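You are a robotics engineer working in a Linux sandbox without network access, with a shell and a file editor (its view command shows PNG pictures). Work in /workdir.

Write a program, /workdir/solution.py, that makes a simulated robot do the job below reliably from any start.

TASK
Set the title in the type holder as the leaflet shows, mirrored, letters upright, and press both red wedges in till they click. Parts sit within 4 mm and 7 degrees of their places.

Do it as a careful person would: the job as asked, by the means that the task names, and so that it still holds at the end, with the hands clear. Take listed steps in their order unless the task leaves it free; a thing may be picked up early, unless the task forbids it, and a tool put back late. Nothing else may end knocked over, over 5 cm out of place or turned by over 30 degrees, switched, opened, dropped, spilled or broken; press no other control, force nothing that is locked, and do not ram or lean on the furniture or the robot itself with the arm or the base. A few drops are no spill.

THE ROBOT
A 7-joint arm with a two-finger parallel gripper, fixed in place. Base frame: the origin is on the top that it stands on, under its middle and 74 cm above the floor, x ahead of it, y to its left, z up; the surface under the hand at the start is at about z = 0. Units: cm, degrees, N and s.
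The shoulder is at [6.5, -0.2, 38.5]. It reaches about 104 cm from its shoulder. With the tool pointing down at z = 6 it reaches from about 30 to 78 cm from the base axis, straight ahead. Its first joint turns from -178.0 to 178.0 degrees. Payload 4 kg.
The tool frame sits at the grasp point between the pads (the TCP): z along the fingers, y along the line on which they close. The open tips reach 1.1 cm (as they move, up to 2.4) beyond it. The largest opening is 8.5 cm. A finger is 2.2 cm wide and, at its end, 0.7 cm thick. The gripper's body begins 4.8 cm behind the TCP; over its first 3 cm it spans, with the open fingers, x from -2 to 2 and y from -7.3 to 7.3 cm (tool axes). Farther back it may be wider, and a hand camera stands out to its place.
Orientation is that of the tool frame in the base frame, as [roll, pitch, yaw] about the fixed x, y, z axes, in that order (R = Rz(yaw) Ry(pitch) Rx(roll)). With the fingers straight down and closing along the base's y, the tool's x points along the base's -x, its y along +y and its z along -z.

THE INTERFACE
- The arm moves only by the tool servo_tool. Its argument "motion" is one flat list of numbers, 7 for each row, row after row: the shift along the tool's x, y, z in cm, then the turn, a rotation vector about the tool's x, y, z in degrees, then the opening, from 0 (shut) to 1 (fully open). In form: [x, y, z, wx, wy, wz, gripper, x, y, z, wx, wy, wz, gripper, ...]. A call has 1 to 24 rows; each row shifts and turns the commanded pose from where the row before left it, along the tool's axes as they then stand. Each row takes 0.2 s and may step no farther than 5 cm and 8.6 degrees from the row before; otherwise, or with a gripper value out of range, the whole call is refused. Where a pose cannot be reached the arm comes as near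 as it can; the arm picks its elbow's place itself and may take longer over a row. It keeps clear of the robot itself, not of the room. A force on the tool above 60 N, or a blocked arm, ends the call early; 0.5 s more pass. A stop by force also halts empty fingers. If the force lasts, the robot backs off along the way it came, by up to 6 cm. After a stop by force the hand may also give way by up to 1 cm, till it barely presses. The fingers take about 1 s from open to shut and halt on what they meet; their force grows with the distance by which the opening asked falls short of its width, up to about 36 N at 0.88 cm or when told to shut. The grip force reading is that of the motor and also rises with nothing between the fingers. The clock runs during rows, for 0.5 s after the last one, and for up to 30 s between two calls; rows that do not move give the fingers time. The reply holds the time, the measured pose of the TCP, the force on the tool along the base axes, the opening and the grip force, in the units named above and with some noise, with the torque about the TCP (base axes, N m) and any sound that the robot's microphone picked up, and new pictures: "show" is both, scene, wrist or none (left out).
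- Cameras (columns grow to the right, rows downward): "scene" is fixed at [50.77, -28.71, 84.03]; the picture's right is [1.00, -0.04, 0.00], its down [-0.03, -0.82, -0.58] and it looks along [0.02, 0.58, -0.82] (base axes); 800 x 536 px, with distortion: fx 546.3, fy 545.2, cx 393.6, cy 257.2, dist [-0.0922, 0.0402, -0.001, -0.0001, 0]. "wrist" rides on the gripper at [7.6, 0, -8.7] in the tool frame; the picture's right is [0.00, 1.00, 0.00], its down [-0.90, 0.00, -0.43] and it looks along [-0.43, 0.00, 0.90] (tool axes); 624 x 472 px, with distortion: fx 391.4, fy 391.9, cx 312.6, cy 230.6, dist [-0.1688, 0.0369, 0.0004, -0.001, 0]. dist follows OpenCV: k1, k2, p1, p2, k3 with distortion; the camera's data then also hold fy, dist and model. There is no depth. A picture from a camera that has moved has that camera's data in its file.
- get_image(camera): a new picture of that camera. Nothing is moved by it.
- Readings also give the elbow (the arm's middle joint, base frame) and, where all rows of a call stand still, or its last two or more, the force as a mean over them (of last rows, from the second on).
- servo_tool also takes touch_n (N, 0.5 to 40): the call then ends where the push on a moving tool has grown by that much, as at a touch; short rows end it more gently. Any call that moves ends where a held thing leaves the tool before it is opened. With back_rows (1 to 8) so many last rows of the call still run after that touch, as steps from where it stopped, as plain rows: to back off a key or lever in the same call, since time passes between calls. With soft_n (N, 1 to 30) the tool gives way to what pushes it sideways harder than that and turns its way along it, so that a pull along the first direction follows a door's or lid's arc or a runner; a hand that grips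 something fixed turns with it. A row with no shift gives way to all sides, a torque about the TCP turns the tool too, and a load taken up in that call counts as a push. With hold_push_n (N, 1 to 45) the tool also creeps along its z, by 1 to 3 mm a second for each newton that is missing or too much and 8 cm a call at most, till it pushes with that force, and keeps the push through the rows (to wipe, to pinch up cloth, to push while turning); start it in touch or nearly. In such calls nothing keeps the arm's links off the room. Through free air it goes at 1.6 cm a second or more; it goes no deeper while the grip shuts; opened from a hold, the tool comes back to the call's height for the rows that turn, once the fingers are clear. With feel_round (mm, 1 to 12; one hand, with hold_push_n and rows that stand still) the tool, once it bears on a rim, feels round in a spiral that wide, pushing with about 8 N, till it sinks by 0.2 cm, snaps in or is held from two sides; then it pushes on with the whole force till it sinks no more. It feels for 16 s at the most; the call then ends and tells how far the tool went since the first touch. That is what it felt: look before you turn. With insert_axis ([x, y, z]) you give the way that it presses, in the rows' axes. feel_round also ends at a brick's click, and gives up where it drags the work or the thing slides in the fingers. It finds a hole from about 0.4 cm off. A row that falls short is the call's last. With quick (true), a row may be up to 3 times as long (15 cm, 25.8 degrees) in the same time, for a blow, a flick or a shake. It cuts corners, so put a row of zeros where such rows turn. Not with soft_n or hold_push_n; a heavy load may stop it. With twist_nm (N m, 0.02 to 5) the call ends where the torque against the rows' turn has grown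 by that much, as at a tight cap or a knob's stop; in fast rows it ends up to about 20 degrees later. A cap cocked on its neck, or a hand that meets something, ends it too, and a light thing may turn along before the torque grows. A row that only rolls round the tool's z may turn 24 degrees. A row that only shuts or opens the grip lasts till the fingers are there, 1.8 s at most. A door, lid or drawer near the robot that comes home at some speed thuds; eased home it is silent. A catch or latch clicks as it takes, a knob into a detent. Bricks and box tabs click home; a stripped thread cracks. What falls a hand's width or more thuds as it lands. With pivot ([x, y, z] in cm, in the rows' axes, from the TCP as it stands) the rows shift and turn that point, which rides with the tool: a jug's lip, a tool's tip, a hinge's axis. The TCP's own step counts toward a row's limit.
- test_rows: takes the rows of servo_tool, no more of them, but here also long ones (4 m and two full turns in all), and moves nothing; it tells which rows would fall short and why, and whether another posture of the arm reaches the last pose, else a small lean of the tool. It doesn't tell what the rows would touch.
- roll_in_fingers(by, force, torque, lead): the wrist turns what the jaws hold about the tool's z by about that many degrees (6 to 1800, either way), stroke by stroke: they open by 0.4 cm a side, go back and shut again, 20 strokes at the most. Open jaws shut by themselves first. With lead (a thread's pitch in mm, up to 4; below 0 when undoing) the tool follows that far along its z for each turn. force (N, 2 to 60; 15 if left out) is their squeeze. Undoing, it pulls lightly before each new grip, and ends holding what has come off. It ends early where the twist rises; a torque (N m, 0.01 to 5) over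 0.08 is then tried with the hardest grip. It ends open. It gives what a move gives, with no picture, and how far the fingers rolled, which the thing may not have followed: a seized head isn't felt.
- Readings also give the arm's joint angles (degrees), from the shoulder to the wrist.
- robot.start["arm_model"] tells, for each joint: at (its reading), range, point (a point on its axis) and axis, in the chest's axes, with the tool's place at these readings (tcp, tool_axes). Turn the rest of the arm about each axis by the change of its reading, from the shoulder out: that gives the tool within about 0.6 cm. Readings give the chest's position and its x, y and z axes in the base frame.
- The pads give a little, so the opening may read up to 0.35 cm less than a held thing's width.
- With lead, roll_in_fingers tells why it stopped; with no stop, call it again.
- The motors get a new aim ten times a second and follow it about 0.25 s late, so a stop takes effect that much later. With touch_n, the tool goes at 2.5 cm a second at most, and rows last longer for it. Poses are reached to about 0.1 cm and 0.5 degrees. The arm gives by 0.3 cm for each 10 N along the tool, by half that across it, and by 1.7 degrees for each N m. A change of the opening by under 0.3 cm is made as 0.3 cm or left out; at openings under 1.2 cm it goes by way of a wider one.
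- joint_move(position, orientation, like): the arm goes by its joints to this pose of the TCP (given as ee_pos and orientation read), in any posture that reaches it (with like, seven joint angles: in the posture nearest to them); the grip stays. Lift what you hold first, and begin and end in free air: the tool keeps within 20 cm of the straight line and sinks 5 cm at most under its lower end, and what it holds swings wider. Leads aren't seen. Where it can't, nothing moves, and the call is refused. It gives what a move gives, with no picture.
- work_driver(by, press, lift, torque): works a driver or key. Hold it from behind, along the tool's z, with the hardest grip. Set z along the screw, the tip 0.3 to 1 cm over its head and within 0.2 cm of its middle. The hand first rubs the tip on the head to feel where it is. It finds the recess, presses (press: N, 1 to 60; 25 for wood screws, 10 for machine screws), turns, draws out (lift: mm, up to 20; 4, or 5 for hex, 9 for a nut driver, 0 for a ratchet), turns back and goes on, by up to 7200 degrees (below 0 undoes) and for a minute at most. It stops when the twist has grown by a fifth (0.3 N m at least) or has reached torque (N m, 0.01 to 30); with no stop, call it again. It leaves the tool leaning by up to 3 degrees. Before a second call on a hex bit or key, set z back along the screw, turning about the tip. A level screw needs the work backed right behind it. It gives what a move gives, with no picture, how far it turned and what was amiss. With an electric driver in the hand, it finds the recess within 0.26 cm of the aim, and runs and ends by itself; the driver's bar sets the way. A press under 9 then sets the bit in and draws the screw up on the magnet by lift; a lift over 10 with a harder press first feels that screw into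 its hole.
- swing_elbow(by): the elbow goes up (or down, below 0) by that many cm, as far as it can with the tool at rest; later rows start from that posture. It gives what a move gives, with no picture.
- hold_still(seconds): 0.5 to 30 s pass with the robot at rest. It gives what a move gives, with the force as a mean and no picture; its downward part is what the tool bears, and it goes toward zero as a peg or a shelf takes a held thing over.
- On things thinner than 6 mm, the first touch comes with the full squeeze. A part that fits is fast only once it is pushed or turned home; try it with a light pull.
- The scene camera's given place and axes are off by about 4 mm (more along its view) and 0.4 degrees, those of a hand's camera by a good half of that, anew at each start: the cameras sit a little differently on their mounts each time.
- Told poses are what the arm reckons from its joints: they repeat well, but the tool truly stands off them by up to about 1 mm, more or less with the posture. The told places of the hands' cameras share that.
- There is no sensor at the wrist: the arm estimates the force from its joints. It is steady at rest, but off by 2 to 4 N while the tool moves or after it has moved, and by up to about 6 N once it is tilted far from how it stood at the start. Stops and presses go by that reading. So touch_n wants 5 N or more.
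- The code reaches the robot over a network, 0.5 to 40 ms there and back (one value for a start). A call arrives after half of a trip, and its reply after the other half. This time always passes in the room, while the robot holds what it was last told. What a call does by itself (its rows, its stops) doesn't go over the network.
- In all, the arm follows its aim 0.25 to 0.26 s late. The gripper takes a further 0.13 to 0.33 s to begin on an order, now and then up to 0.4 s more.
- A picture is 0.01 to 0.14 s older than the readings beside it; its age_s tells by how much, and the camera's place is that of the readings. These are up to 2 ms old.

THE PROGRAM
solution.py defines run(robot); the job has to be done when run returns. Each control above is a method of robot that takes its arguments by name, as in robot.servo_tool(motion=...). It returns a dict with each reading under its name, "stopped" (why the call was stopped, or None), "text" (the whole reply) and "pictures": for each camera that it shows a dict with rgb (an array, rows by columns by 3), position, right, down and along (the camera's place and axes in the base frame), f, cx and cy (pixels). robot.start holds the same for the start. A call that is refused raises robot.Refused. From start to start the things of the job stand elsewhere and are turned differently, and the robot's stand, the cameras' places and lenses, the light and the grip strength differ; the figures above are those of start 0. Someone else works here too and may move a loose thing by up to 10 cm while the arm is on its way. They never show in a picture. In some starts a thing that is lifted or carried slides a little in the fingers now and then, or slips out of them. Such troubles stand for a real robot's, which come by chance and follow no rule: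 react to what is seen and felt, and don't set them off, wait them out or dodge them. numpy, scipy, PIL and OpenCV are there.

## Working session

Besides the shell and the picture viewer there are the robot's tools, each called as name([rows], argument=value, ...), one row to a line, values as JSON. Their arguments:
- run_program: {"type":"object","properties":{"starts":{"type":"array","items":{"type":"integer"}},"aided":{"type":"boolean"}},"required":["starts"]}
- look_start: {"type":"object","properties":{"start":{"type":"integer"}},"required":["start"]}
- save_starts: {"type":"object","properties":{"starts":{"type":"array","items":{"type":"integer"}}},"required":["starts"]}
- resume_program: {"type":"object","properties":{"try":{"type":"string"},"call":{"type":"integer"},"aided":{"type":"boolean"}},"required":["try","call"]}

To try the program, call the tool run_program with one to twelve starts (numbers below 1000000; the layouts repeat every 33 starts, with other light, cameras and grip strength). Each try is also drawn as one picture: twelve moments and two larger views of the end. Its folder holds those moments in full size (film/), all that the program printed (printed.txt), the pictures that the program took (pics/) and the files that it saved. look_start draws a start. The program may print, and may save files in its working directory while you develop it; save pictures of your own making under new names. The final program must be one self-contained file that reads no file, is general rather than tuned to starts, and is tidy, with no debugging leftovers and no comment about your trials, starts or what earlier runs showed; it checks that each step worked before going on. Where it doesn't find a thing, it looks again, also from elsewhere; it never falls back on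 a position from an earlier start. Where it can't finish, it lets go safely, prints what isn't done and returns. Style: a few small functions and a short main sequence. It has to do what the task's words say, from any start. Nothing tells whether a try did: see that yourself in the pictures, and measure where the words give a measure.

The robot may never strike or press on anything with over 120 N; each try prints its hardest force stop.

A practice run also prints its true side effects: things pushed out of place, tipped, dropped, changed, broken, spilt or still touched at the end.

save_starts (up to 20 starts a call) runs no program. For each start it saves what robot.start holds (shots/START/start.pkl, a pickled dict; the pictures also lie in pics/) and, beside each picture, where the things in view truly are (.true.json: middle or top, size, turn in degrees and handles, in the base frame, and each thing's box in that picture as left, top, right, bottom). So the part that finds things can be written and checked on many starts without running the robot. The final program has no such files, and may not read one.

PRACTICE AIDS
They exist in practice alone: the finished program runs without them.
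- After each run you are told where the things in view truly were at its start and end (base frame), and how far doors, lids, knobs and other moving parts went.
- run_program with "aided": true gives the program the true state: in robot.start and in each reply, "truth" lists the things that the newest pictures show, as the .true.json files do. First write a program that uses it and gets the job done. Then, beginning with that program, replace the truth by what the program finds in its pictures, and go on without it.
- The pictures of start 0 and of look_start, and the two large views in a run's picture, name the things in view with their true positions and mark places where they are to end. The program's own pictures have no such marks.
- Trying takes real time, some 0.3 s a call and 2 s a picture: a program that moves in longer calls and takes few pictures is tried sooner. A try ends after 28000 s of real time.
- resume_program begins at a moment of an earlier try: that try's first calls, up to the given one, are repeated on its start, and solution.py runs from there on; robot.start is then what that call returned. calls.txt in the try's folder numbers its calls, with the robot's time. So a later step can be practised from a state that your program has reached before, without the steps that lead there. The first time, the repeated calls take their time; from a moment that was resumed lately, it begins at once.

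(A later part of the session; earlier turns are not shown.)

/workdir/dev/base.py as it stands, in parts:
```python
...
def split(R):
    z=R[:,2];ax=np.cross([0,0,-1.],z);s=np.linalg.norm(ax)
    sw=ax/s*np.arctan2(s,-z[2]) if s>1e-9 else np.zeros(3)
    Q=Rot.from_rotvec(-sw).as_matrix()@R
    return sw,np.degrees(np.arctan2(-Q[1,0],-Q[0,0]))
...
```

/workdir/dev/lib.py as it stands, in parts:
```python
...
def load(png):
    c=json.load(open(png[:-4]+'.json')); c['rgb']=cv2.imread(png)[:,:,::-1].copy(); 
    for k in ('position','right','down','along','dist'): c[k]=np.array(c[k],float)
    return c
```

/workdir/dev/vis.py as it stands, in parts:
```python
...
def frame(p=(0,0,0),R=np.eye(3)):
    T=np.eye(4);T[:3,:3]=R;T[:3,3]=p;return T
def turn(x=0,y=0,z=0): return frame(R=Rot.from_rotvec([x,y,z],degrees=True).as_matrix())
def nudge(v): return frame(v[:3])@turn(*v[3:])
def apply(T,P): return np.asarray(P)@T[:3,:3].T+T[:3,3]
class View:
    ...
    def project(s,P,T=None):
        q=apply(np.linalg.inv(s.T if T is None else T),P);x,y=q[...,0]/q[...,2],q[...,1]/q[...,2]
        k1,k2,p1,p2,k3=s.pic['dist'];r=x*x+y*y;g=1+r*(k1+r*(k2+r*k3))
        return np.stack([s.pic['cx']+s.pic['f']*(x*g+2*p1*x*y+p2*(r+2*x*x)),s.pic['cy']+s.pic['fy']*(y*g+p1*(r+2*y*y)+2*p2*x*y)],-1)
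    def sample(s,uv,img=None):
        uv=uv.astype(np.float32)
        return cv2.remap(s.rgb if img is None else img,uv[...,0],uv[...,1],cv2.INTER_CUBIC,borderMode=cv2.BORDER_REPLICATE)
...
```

run_program(starts=[0,1,2,3,4,5], aided=true)

```text
start 0: the program ran to its end; ended at 133 s after 71 calls; force stops 0; side effects: none; picture: runs/009_start0/film.png
truly, at the start (base frame, cm): type holder middle [51.2, 21.7, 1.2], turned 29.0 degrees; letter m type middle [35.6, 12.9, 1.9], turned 55.0 degrees; letter i type middle [40.6, 9.2, 1.9], turned 58.0 degrees; letter n type middle [42.4, 1.3, 1.9], turned 55.0 degrees; letter u type middle [37.5, 5.1, 1.9], turned 56.0 degrees; letter t type middle [29.4, 4.6, 1.9], turned 58.0 degrees; letter e type middle [39.3, -2.8, 1.9], turned 49.0 degrees; letter s type middle [32.5, 8.8, 1.9], turned 49.0 degrees; spacer block middle [58.3, 43.2, 1.8], turned 56.0 degrees; figure two type middle [61.4, 47.3, 1.9], turned 58.0 degrees; figure zero type middle [65.1, 31.6, 1.9], turned 56.0 degrees; figure two type middle [63.3, 39.5, 1.9], turned 55.0 degrees; figure six type middle [55.2, 39.0, 1.9], turned 47.0 degrees; spacer block middle [66.4, 43.6, 1.8], turned 47.0 degrees; locking wedge middle [68.2, 35.7, 2.2], turned 53.0 degrees; locking wedge middle [79.0, 46.3, 0.7], turned -16.0 degrees
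truly, at the end (base frame, cm): type holder middle [51.2, 21.7, 1.2], turned 29.0 degrees; letter m type middle [35.6, 12.9, 1.9], turned 55.0 degrees; letter i type middle [40.7, 9.2, 1.9], turned 58.0 degrees; letter n type middle [43.7, 7.3, 1.9], turned 54.0 degrees; letter u type middle [37.5, 5.0, 1.9], turned 56.0 degrees; letter t type middle [29.4, 4.6, 1.9], turned 58.0 degrees; letter e type middle [57.2, 9.6, 0.7], turned -28.0 degrees; letter s type middle [32.5, 8.8, 1.9], turned 49.0 degrees; spacer block middle [58.3, 43.2, 1.8], turned 56.0 degrees; figure two type middle [61.4, 47.3, 1.9], turned 58.0 degrees; figure zero type middle [65.1, 31.6, 1.9], turned 56.0 degrees; figure two type middle [63.3, 39.5, 1.9], turned 55.0 degrees; figure six type middle [55.2, 39.0, 1.9], turned 47.0 degrees; spacer block middle [66.4, 43.6, 1.8], turned 47.0 degrees; locking wedge middle [68.2, 35.7, 2.2], turned 53.0 degrees; locking wedge middle [79.0, 46.3, 0.7], turned -16.0 degrees
22 letter m type brisk 35.9 ([0.1, -0.0, 2.5], 0) up ([0.1, 0.1, 2.5], 0) out ([0.1, 0.0, 2.5], 0) back ([0.1, -0.0, 2.6], 1) down ([0.0, 0.0, 2.7], 0)
40 letter i type gentle 17.6 ([0.0, 0.0, 2.5], 0) up ([0.0, 0.0, 2.5], 0) out ([0.1, -0.0, 2.5], 0) back ([0.0, -0.0, 2.5], 0) down ([0.0, 0.0, 2.5], 0)
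57 letter n type brisk 27.4 ([5.7, -2.4, 2.5], 0) up ([5.7, -2.3, 8.5], 0) out ([-16.1, 2.0, 8.4], 0) back ([5.6, -2.4, 8.4], 0) down ([5.6, -2.4, 2.6], 0)
76 letter u type gentle 17.0 ([-0.2, 0.0, 2.4], 0) up ([-0.1, -0.0, 2.4], 0) out ([-0.1, -0.0, 2.5], 0) back ([-0.1, 0.0, 2.4], 0) down ([-0.1, 0.0, 2.5], 0)
90 letter e type brisk 35.4 ([-0.1, 0.0, 2.4], 0) up ([-0.1, 0.1, 2.6], 0) out ([-0.1, 0.0, 2.6], 0) back ([5.6, 9.5, 9.7], 90) stopped in row 3: the held thing left the tool; th 1.0 None
111 letter s type gentle 17.6 ([0.1, -0.0, 2.4], 0) up ([0.1, 0.0, 2.4], 0) out ([0.1, -0.0, 2.4], 0) back ([0.1, 0.0, 2.4], 0) down ([0.0, -0.0, 2.4], 0)
130 figure six type brisk 35.4 ([-0.0, -0.0, 2.4], 0) up ([-0.0, -0.0, 2.4], 0) out ([0.0, -0.0, 2.5], 0) back ([-0.0, 0.0, 2.4], 0) down ([0.0, 0.0, 2.4], 0)

start 1: the program ran to its end; ended at 152 s after 82 calls; force stops 0; side effects: none; picture: runs/009_start1/film.png
truly, at the start (base frame, cm): type holder middle [52.2, 11.2, 1.2], turned -59.0 degrees; letter m type middle [34.3, 5.7, 1.9], turned 48.0 degrees; letter i type middle [38.8, 1.4, 1.9], turned 51.0 degrees; letter n type middle [39.6, -6.7, 1.9], turned 48.0 degrees; letter u type middle [35.1, -2.4, 1.9], turned 49.0 degrees; letter t type middle [27.1, -1.8, 1.9], turned 51.0 degrees; letter e type middle [36.0, -10.4, 1.9], turned 42.0 degrees; letter s type middle [30.7, 1.9, 1.9], turned 42.0 degrees; spacer block middle [60.6, 32.8, 1.8], turned 49.0 degrees; figure two type middle [64.3, 36.5, 1.9], turned 51.0 degrees; figure zero type middle [65.9, 20.4, 1.9], turned 49.0 degrees; figure two type middle [65.1, 28.5, 1.9], turned 48.0 degrees; figure six type middle [57.0, 29.1, 1.9], turned 40.0 degrees; spacer block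 middle [68.7, 32.2, 1.8], turned 40.0 degrees; locking wedge middle [77.0, 35.4, 0.7], turned 80.0 degrees; locking wedge middle [73.2, 27.9, 2.2], turned 46.0 degrees
truly, at the end (base frame, cm): type holder middle [52.2, 11.2, 1.2], turned -59.0 degrees; letter m type middle [34.2, 5.7, 1.9], turned 48.0 degrees; letter i type middle [38.7, 1.4, 1.9], turned 51.0 degrees; letter n type middle [39.5, -6.6, 1.9], turned 48.0 degrees; letter u type middle [35.1, -2.3, 1.9], turned 49.0 degrees; letter t type middle [27.1, -1.8, 1.9], turned 51.0 degrees; letter e type middle [35.9, -10.4, 1.9], turned 42.0 degrees; letter s type middle [30.7, 1.9, 1.9], turned 42.0 degrees; spacer block middle [60.6, 32.8, 1.8], turned 49.0 degrees; figure two type middle [64.3, 36.5, 1.9], turned 51.0 degrees; figure zero type middle [65.9, 20.5, 1.9], turned 49.0 degrees; figure two type middle [65.0, 28.5, 1.9], turned 48.0 degrees; figure six type middle [56.9, 29.2, 1.9], turned 40.0 degrees; spacer block middle [68.7, 32.2, 1.8], turned 40.0 degrees; locking wedge middle [77.0, 35.4, 0.7], turned 80.0 degrees; locking wedge middle [73.2, 27.9, 2.2], turned 46.0 degrees
23 letter m type brisk 35.5 ([-0.0, 0.0, 2.5], 0) up ([-0.0, -0.0, 2.5], 0) out ([-0.0, -0.1, 2.6], 0) back ([-0.1, -0.1, 2.5], 0) down ([-0.1, -0.1, 2.5], 0)
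41 letter i type gentle 20.6 ([-0.0, -0.1, 2.5], 0) up ([0.0, -0.1, 2.5], 0) out ([-0.1, -0.0, 2.5], 0) back ([-0.1, -0.0, 2.5], 0) down ([-0.1, -0.1, 2.4], 0)
56 letter n type brisk 35.6 ([0.0, -0.0, 2.5], 0) up ([0.1, -0.1, 2.5], 0) out ([0.0, -0.0, 2.5], 0) back ([0.0, -0.0, 2.5], 0) down ([-0.0, -0.1, 2.5], 0)
74 letter u type gentle 21.1 ([0.1, -0.1, 2.5], 0) up ([0.1, -0.1, 2.5], 0) out ([0.1, -0.1, 2.5], 0) back ([0.1, -0.1, 2.5], 0) down ([0.1, -0.1, 2.5], 0)
91 letter e type brisk 35.9 ([-0.1, -0.0, 2.5], 0) up ([-0.0, -0.1, 2.5], 0) out ([-0.1, -0.1, 2.4], 0) back ([-0.0, -0.0, 2.5], 0) down ([-0.0, -0.0, 2.6], 0)
111 figure zero type gentle 21.3 ([0.1, -0.1, 2.5], 0) up ([0.1, -0.1, 2.5], 0) out ([0.0, -0.1, 2.5], 0) back ([0.1, -0.1, 2.4], 0) down ([0.0, -0.2, 2.5], 0)
128 figure two type brisk 35.8 ([-0.1, -0.1, 2.5], 0) up ([-0.0, -0.1, 2.5], 0) out ([-0.0, -0.1, 2.5], 0) back ([-0.1, -0.0, 2.5], 0) down ([0.0, -0.1, 2.5], 0)
148 figure six type gentle 20.6 ([-0.0, -0.1, 2.5], 0) up ([0.0, -0.1, 2.5], 0) out ([-0.0, -0.1, 2.5], 0) back ([0.0, -0.1, 2.5], 0) down ([-0.0, -0.1, 2.4], 0)

start 2: the program ran to its end; ended at 148 s after 79 calls; force stops 0; side effects: none; picture: runs/009_start2/film.png
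truly, at the start (base frame, cm): type holder middle [51.0, -0.3, 1.2], turned 125.0 degrees; letter m type middle [35.1, -4.5, 1.9], turned 32.0 degrees; letter i type middle [38.2, -9.8, 1.9], turned 35.0 degrees; letter n type middle [36.8, -17.8, 1.9], turned 32.0 degrees; letter u type middle [33.7, -12.4, 1.9], turned 33.0 degrees; letter t type middle [26.1, -9.7, 1.9], turned 35.0 degrees; letter e type middle [32.3, -20.4, 1.9], turned 26.0 degrees; letter s type middle [30.6, -7.1, 1.9], turned 26.0 degrees; spacer block middle [67.9, 14.4, 1.8], turned 33.0 degrees; figure two type middle [72.4, 17.0, 1.9], turned 35.0 degrees; figure zero type middle [69.6, 1.1, 1.9], turned 33.0 degrees; figure two type middle [71.0, 9.1, 1.9], turned 32.0 degrees; figure six type middle [63.4, 11.8, 1.9], turned 24.0 degrees; spacer block middle [75.5, 11.7, 1.8], turned 24.0 degrees; locking wedge middle [87.6, 7.0, 0.7], turned 147.0 degrees; locking wedge middle [78.6, 6.3, 2.2], turned 30.0 degrees
truly, at the end (base frame, cm): type holder middle [51.0, -0.3, 1.2], turned 125.0 degrees; letter m type middle [35.1, -4.5, 1.9], turned 32.0 degrees; letter i type middle [38.3, -9.8, 1.9], turned 35.0 degrees; letter n type middle [37.3, -16.5, 1.9], turned 43.0 degrees; letter u type middle [33.8, -12.4, 1.9], turned 33.0 degrees; letter t type middle [26.1, -9.7, 1.9], turned 35.0 degrees; letter e type middle [35.3, -19.8, 1.9], turned 27.0 degrees; letter s type middle [30.6, -7.1, 1.9], turned 26.0 degrees; spacer block middle [67.9, 14.4, 1.8], turned 33.0 degrees; figure two type middle [72.4, 17.0, 1.9], turned 35.0 degrees; figure zero type middle [69.6, 1.1, 1.9], turned 33.0 degrees; figure two type middle [71.1, 9.1, 1.9], turned 32.0 degrees; figure six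 type middle [63.4, 11.8, 1.9], turned 24.0 degrees; spacer block middle [75.5, 11.7, 1.8], turned 24.0 degrees; locking wedge middle [87.6, 7.0, 0.7], turned 147.0 degrees; locking wedge middle [78.6, 6.3, 2.2], turned 30.0 degrees
22 letter m type brisk 41.5 ([0.0, -0.0, 2.5], 0) up ([0.1, 0.0, 2.5], 0) out ([0.0, -0.1, 2.5], 0) back ([0.0, 0.0, 2.5], 0) down ([0.1, 0.0, 2.5], 0)
40 letter i type gentle 24.2 ([0.1, -0.0, 2.5], 1) up ([0.0, 0.1, 2.5], 1) out ([0.0, 0.1, 2.5], 1) back ([-0.0, 0.0, 2.5], 1) down ([0.1, 0.0, 2.4], 1)
51 letter n type brisk 41.9 ([0.0, -0.0, 2.5], 0) up ([1.1, -0.8, 8.5], 0) stopped in row 2: the held thing left the tool; th 1.1 None
69 letter u type gentle 23.9 ([0.0, 0.0, 2.5], 0) up ([0.1, 0.0, 2.5], 0) out ([0.1, -0.0, 2.5], 0) back ([0.1, 0.0, 2.4], 0) down ([0.1, 0.0, 2.5], 0)
86 letter e type brisk 31.6 ([2.9, 0.8, 2.5], 0) up ([3.0, 0.8, 8.6], 0) out ([-22.6, 10.6, 8.5], 0) back ([2.9, 0.8, 8.5], 0) down ([2.9, 0.8, 2.5], 0)
108 figure zero type gentle 24.6 ([0.0, 0.0, 2.5], 0) up ([0.1, -0.0, 2.5], 0) out ([0.1, 0.0, 2.5], 0) back ([0.0, -0.0, 2.5], 0) down ([-0.0, -0.0, 2.5], 0)
124 figure two type brisk 41.9 ([0.0, -0.0, 2.5], 0) up ([0.0, -0.1, 2.5], 0) out ([0.0, -0.0, 2.4], 0) back ([-0.0, -0.1, 2.5], 0) down ([0.0, 0.0, 2.5], 0)
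144 figure six type gentle 24.1 ([-0.0, 0.0, 2.5], 0) up ([-0.1, -0.0, 2.5], 0) out ([-0.0, -0.0, 2.5], 0) back ([0.0, -0.0, 2.6], 0) down ([-0.0, -0.0, 2.5], 0)

start 3: the program ran to its end; ended at 153 s after 82 calls; force stops 0; side effects: none; picture: runs/009_start3/film.png
truly, at the start (base frame, cm): type holder middle [46.8, 25.1, 1.2], turned -109.0 degrees; letter m type middle [30.3, 16.5, 1.9], turned 62.0 degrees; letter i type middle [35.6, 13.4, 1.9], turned 65.0 degrees; letter n type middle [38.4, 5.8, 1.9], turned 62.0 degrees; letter u type middle [33.0, 8.9, 1.9], turned 63.0 degrees; letter t type middle [25.0, 7.5, 1.9], turned 65.0 degrees; letter e type middle [35.8, 1.3, 1.9], turned 56.0 degrees; letter s type middle [27.7, 12.0, 1.9], turned 56.0 degrees; spacer block middle [49.2, 49.2, 1.8], turned 63.0 degrees; figure two type middle [51.8, 53.7, 1.9], turned 65.0 degrees; figure zero type middle [57.3, 38.5, 1.9], turned 63.0 degrees; figure two type middle [54.6, 46.1, 1.9], turned 62.0 degrees; figure six type middle [46.6, 44.7, 1.9], turned 54.0 degrees; spacer block middle [57.2, 50.6, 1.8], turned 54.0 degrees; locking wedge middle [60.0, 43.0, 2.2], turned 60.0 degrees; locking wedge middle [73.3, 52.5, 0.7], turned 105.0 degrees
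truly, at the end (base frame, cm): type holder middle [46.8, 25.1, 1.2], turned -109.0 degrees; letter m type middle [30.3, 16.5, 1.9], turned 62.0 degrees; letter i type middle [35.6, 13.4, 1.9], turned 65.0 degrees; letter n type middle [38.4, 5.8, 1.9], turned 62.0 degrees; letter u type middle [33.0, 8.9, 1.9], turned 63.0 degrees; letter t type middle [25.0, 7.5, 1.9], turned 65.0 degrees; letter e type middle [35.8, 1.3, 1.9], turned 56.0 degrees; letter s type middle [27.6, 12.0, 1.9], turned 56.0 degrees; spacer block middle [49.2, 49.2, 1.8], turned 63.0 degrees; figure two type middle [51.8, 53.7, 1.9], turned 65.0 degrees; figure zero type middle [57.3, 38.6, 1.9], turned 63.0 degrees; figure two type middle [54.6, 46.2, 1.9], turned 62.0 degrees; figure six type middle [46.6, 44.8, 1.9], turned 54.0 degrees; spacer block middle [57.2, 50.6, 1.8], turned 54.0 degrees; locking wedge middle [60.0, 43.0, 2.2], turned 60.0 degrees; locking wedge middle [73.3, 52.5, 0.7], turned 105.0 degrees
21 letter m type brisk 44.8 ([0.0, -0.0, 2.5], 0) up ([0.0, 0.0, 2.6], 0) out ([-0.0, -0.0, 2.5], 0) back ([-0.0, -0.1, 2.5], 0) down ([0.0, -0.0, 2.5], 0)
39 letter i type gentle 27.0 ([0.0, 0.0, 2.5], 0) up ([-0.0, -0.1, 2.4], 0) out ([-0.1, -0.1, 2.5], 0) back ([-0.0, -0.0, 2.5], 0) down ([-0.0, 0.0, 2.5], 0)
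56 letter n type brisk 44.9 ([-0.1, -0.1, 2.4], 0) up ([-0.0, -0.1, 2.4], 0) out ([-0.1, -0.1, 2.5], 0) back ([-0.1, -0.0, 2.4], 0) down ([-0.0, -0.1, 2.5], 0)
75 letter u type gentle 29.3 ([-0.0, -0.0, 2.5], 0) up ([0.0, -0.0, 2.5], 0) out ([-0.0, 0.0, 2.4], 0) back ([0.0, -0.0, 2.5], 0) down ([0.0, -0.0, 2.5], 0)
90 letter e type brisk 44.8 ([-0.0, -0.0, 2.4], 0) up ([-0.0, -0.1, 2.4], 0) out ([-0.0, -0.0, 2.4], 0) back ([-0.0, -0.0, 2.4], 0) down ([-0.1, 0.0, 2.4], 0)
111 figure zero type gentle 26.9 ([0.0, -0.0, 2.4], 0) up ([-0.0, -0.1, 2.4], 0) out ([0.0, -0.0, 2.4], 0) back ([0.1, -0.1, 2.5], 0) down ([0.1, -0.1, 2.4], 0)
129 figure two type brisk 45.3 ([-0.1, -0.0, 2.5], 0) up ([-0.0, -0.0, 2.4], 0) out ([-0.1, -0.0, 2.4], 0) back ([-0.1, -0.0, 2.5], 0) down ([-0.0, -0.0, 2.5], 0)
149 figure six type gentle 26.4 ([0.0, 0.0, 2.5], 0) up ([-0.0, 0.0, 2.5], 0) out ([0.1, -0.0, 2.5], 0) back ([0.0, -0.1, 2.5], 0) down ([0.1, -0.0, 2.5], 0)

start 4: the program ran to its end; ended at 132 s after 72 calls; force stops 0; side effects: none; picture: runs/009_start4/film.png
truly, at the start (base frame, cm): type holder middle [50.6, -15.8, 1.2], turned 10.0 degrees; letter m type middle [33.6, -10.9, 1.9], turned 8.0 degrees; letter i type middle [34.3, -17.0, 1.9], turned 11.0 degrees; letter n type middle [29.8, -23.8, 1.9], turned 8.0 degrees; letter u type middle [29.1, -17.6, 1.9], turned 9.0 degrees; letter t type middle [23.2, -12.0, 1.9], turned 11.0 degrees; letter e type middle [24.6, -24.3, 1.9], turned 2.0 degrees; letter s type middle [28.4, -11.4, 1.9], turned 2.0 degrees; spacer block middle [71.1, -6.6, 1.8], turned 9.0 degrees; figure two type middle [76.3, -6.0, 1.9], turned 11.0 degrees; figure zero type middle [67.4, -19.5, 1.9], turned 9.0 degrees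; figure two type middle [71.8, -12.8, 1.9], turned 8.0 degrees; figure six type middle [66.0, -7.2, 1.9], turned 0.0 degrees; spacer block middle [77.0, -12.2, 1.8], turned 0.0 degrees; locking wedge middle [89.4, -17.8, 0.7], turned -89.0 degrees; locking wedge middle [77.7, -18.4, 2.2], turned 6.0 degrees
truly, at the end (base frame, cm): type holder middle [50.6, -15.8, 1.2], turned 10.0 degrees; letter m type middle [33.5, -10.9, 1.9], turned 8.0 degrees; letter i type middle [34.2, -16.9, 1.9], turned 11.0 degrees; letter n type middle [29.8, -23.7, 1.9], turned 8.0 degrees; letter u type middle [29.1, -17.6, 1.9], turned 9.0 degrees; letter t type middle [23.2, -12.0, 1.9], turned 11.0 degrees; letter e type middle [24.6, -24.3, 1.9], turned 2.0 degrees; letter s type middle [28.4, -11.4, 1.9], turned 2.0 degrees; spacer block middle [71.1, -6.6, 1.8], turned 9.0 degrees; figure two type middle [76.3, -6.0, 1.9], turned 11.0 degrees; figure zero type middle [67.5, -19.5, 1.9], turned 9.0 degrees; figure two type middle [71.8, -12.8, 1.9], turned 8.0 degrees; figure six type middle [66.0, -7.1, 1.9], turned 0.0 degrees; spacer block middle [77.0, -12.2, 1.8], turned 0.0 degrees; locking wedge middle [89.4, -17.8, 0.7], turned -89.0 degrees; locking wedge middle [77.7, -18.4, 2.2], turned 6.0 degrees
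24 letter m type brisk 32.5 ([-0.0, -0.0, 2.5], 0) up ([-0.0, -0.1, 2.5], 0) out ([-0.1, -0.1, 2.5], 0) back ([-0.0, -0.1, 2.5], 0) down ([-0.0, -0.0, 2.4], 0)
42 letter i type gentle 19.1 ([-0.1, 0.0, 2.4], 0) up ([-0.1, -0.0, 2.4], 0) out ([-0.1, -0.1, 2.4], 0) back ([-0.1, 0.0, 2.4], 0) down ([-0.1, -0.0, 2.4], 0)
58 letter n type brisk 32.8 ([0.0, -0.0, 2.4], 0) up ([0.0, -0.1, 2.4], 0) out ([-0.0, -0.1, 2.5], 0) back ([-0.0, 0.0, 2.5], 0) down ([0.0, 0.0, 2.5], 0)
76 letter u type gentle 19.4 ([0.0, -0.0, 2.4], 0) up ([0.1, 0.0, 2.4], 0) out ([-0.0, -0.0, 2.4], 0) back ([0.1, 0.0, 2.4], 0) down ([-0.0, -0.0, 2.4], 0)
92 letter e type brisk 32.7 ([0.0, 0.0, 2.4], 0) up ([0.1, -0.0, 2.5], 0) out ([0.0, -0.1, 2.4], 0) back ([0.0, 0.0, 2.4], 0) down ([0.1, 0.0, 2.5], 0)
112 figure zero type gentle 19.1 ([0.0, -0.0, 2.4], 0) up ([-0.1, -0.1, 2.4], 0) out ([-0.1, -0.0, 2.4], 0) back ([-0.0, -0.0, 2.4], 1) down ([-0.0, -0.0, 2.4], 1)
128 figure six type brisk 32.8 ([0.0, -0.1, 2.5], 0) up ([-0.0, -0.1, 2.5], 0) out ([0.0, -0.0, 2.4], 0) back ([-0.0, -0.1, 2.5], 0) down ([-0.0, -0.1, 2.5], 0)

start 5: the program ran to its end; ended at 131 s after 69 calls; force stops 0; side effects: none; picture: runs/009_start5/film.png
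truly, at the start (base frame, cm): type holder middle [48.2, 20.4, 1.2], turned -172.0 degrees; letter m type middle [29.0, 14.2, 1.9], turned 59.0 degrees; letter i type middle [34.2, 10.8, 1.9], turned 62.0 degrees; letter n type middle [36.6, 3.1, 1.9], turned 59.0 degrees; letter u type middle [31.4, 6.4, 1.9], turned 60.0 degrees; letter t type middle [23.4, 5.4, 1.9], turned 62.0 degrees; letter e type middle [33.8, -1.3, 1.9], turned 53.0 degrees; letter s type middle [26.2, 9.8, 1.9], turned 53.0 degrees; spacer block middle [49.5, 45.9, 1.8], turned 60.0 degrees; figure two type middle [52.4, 50.3, 1.9], turned 62.0 degrees; figure zero type middle [57.1, 34.8, 1.9], turned 60.0 degrees; figure two type middle [54.8, 42.5, 1.9], turned 59.0 degrees; figure six type middle [46.7, 41.5, 1.9], turned 51.0 degrees; spacer block middle [57.6, 46.9, 1.8], turned 51.0 degrees; locking wedge middle [60.0, 39.2, 2.2], turned 57.0 degrees; locking wedge middle [69.8, 51.3, 0.7], turned 6.0 degrees
truly, at the end (base frame, cm): type holder middle [48.2, 20.4, 1.2], turned -172.0 degrees; letter m type middle [29.0, 14.2, 1.9], turned 59.0 degrees; letter i type middle [34.2, 10.9, 1.9], turned 62.0 degrees; letter n type middle [36.6, 3.1, 1.9], turned 59.0 degrees; letter u type middle [31.4, 6.4, 1.9], turned 60.0 degrees; letter t type middle [23.4, 5.4, 1.9], turned 62.0 degrees; letter e type middle [33.8, -1.3, 1.9], turned 54.0 degrees; letter s type middle [26.2, 9.8, 1.9], turned 53.0 degrees; spacer block middle [49.5, 45.9, 1.8], turned 60.0 degrees; figure two type middle [52.4, 50.3, 1.9], turned 62.0 degrees; figure zero type middle [57.5, 35.3, 1.9], turned 56.0 degrees; figure two type middle [54.8, 42.5, 1.9], turned 59.0 degrees; figure six type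 middle [46.7, 41.6, 1.9], turned 51.0 degrees; spacer block middle [57.6, 46.9, 1.8], turned 51.0 degrees; locking wedge middle [60.0, 39.2, 2.2], turned 57.0 degrees; locking wedge middle [69.8, 51.3, 0.7], turned 6.0 degrees
23 letter m type brisk 37.2 ([-0.0, 0.0, 2.5], 0) up ([0.1, 0.0, 2.4], 0) out ([0.0, -0.0, 2.5], 0) back ([-0.0, 0.0, 2.5], 0) down ([-0.0, -0.1, 2.5], 0)
41 letter i type gentle 18.2 ([0.0, -0.0, 2.5], 0) up ([0.0, 0.0, 2.5], 0) out ([0.1, 0.0, 2.5], 0) back ([0.0, -0.0, 2.5], 0) down ([0.1, -0.0, 2.5], 0)
58 letter n type brisk 36.4 ([-0.0, -0.1, 2.5], 0) up ([0.0, -0.1, 2.4], 0) out ([0.0, -0.1, 2.5], 0) back ([0.0, -0.0, 2.5], 0) down ([-0.1, -0.0, 2.4], 0)
78 letter e type gentle 18.4 ([-0.0, -0.1, 2.5], 0) up ([-0.0, -0.0, 2.5], 0) out ([0.0, -0.1, 2.5], 0) back ([-0.0, 0.0, 2.4], 0) down ([-0.0, 0.0, 2.4], 0)
91 figure zero type brisk 36.5 ([0.0, -0.0, 2.5], 0) up ([0.6, 0.1, 8.5], 0) stopped in row 2: the held thing left the tool; th 1.1 None
110 figure two type gentle 17.9 ([0.0, -0.0, 2.5], 0) up ([0.1, -0.1, 2.5], 0) out ([0.0, -0.0, 2.5], 0) back ([0.1, -0.0, 2.5], 0) down ([0.1, -0.0, 2.5], 0)
128 figure six type brisk 36.5 ([0.1, -0.1, 2.5], 0) up ([0.1, -0.0, 2.5], 0) out ([0.1, -0.1, 2.5], 0) back ([0.1, -0.0, 2.4], 0) down ([0.1, -0.1, 2.5], 0)
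```

```bash
cd /workdir; grep -n heard runs/007_start0/printed.txt; ls runs/008_start0/*.pkl; cat > dev/t4.py <<'E'
exec(open('dev/vis.py').read())
import json,glob
fix=nudge(np.array([0.335,-0.002,-0.263,0.143,-0.467,0.096]))
T={}
for t in json.load(open('shots/0/pics/000_scene.true.json'))['things']: T.setdefault(t['name'].split()[1],t)
T['r']=dict(centre=[34.3,0.9,1.9],yaw=47,size=[1.6,1.8,2.8])
pics=[]
for f in sorted(glob.glob('runs/008_start0/gl*.pkl'))+['runs/006_start0/w2.pkl','runs/006_start0/w0.pkl']:
    d=pickle.load(open(f,'rb'));pics.append(d['pictures']['wrist'])
    for t in d['truth']:
        if t['name'].split()[1] in('five','r'): T[t['name'].split()[1]]=t
print({k:(t['centre'],t['yaw'],t['size']) for k,t in T.items() if k in('r','five')})
out=[];G={}
for k in 'm i n u t e s r two zero six five'.split():
    t=T[k];P=frame([*t['centre'][:2],3.3])@turn(z=t['yaw']);best=[]
    for pic in pics:
        v=View(pic,fix);uv=v.project(P[:3,3]);d=P[:3,3]-v.T[:3,3]
        if 40<uv[0]<584 and 30<uv[1]<(290 if abs(uv[0]-312)>100 else 430): best.append((-d[2]/(d@d),v))
    best.sort(key=lambda b:-b[0]);col=[]
    x,y=np.meshgrid(np.arange(-130,130)/100+.005,-np.arange(-110,110)/100-.005)
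    for _,v in best[:1]:
        col.append(v.sample(v.project(apply(P,np.stack([x,y,0*x],-1)))))
    G[k]=(P,[b[1].pic for b in best[:3]],t['size'][0])
    out.append(col[0] if col else np.zeros((220,260,3)))
pickle.dump(G,open('dev/glyphviews.pkl','wb'))
cv2.imwrite('dev/m.png',np.clip(np.vstack([np.hstack(out[:6]),np.hstack(out[6:])])[:,:,::-1],0,255).astype(np.uint8))
E
python3 dev/t4.py
```

```text
runs/008_start0/clk.pkl
runs/008_start0/end.pkl
runs/008_start0/gl0.pkl
runs/008_start0/gl1.pkl
runs/008_start0/gl2.pkl
runs/008_start0/gl3.pkl
runs/008_start0/gl4.pkl
runs/008_start0/gl5.pkl
runs/008_start0/hov0.pkl
runs/008_start0/hov1.pkl
runs/008_start0/hov2.pkl
runs/008_start0/hov3.pkl
runs/008_start0/hov4.pkl
runs/008_start0/hov5.pkl
runs/008_start0/hov6.pkl
runs/008_start0/hov7.pkl
runs/008_start0/rel.pkl
{'r': ([34.3, 0.9, 1.9], 47, [1.6, 1.8, 2.8])}Traceback (most recent call last):
  File "/workdir/dev/t4.py", line 15, in <module>
    t=T[k];P=frame([*t['centre'][:2],3.3])@turn(z=t['yaw']);best=[]
      ~^^^
KeyError: 'five'
```

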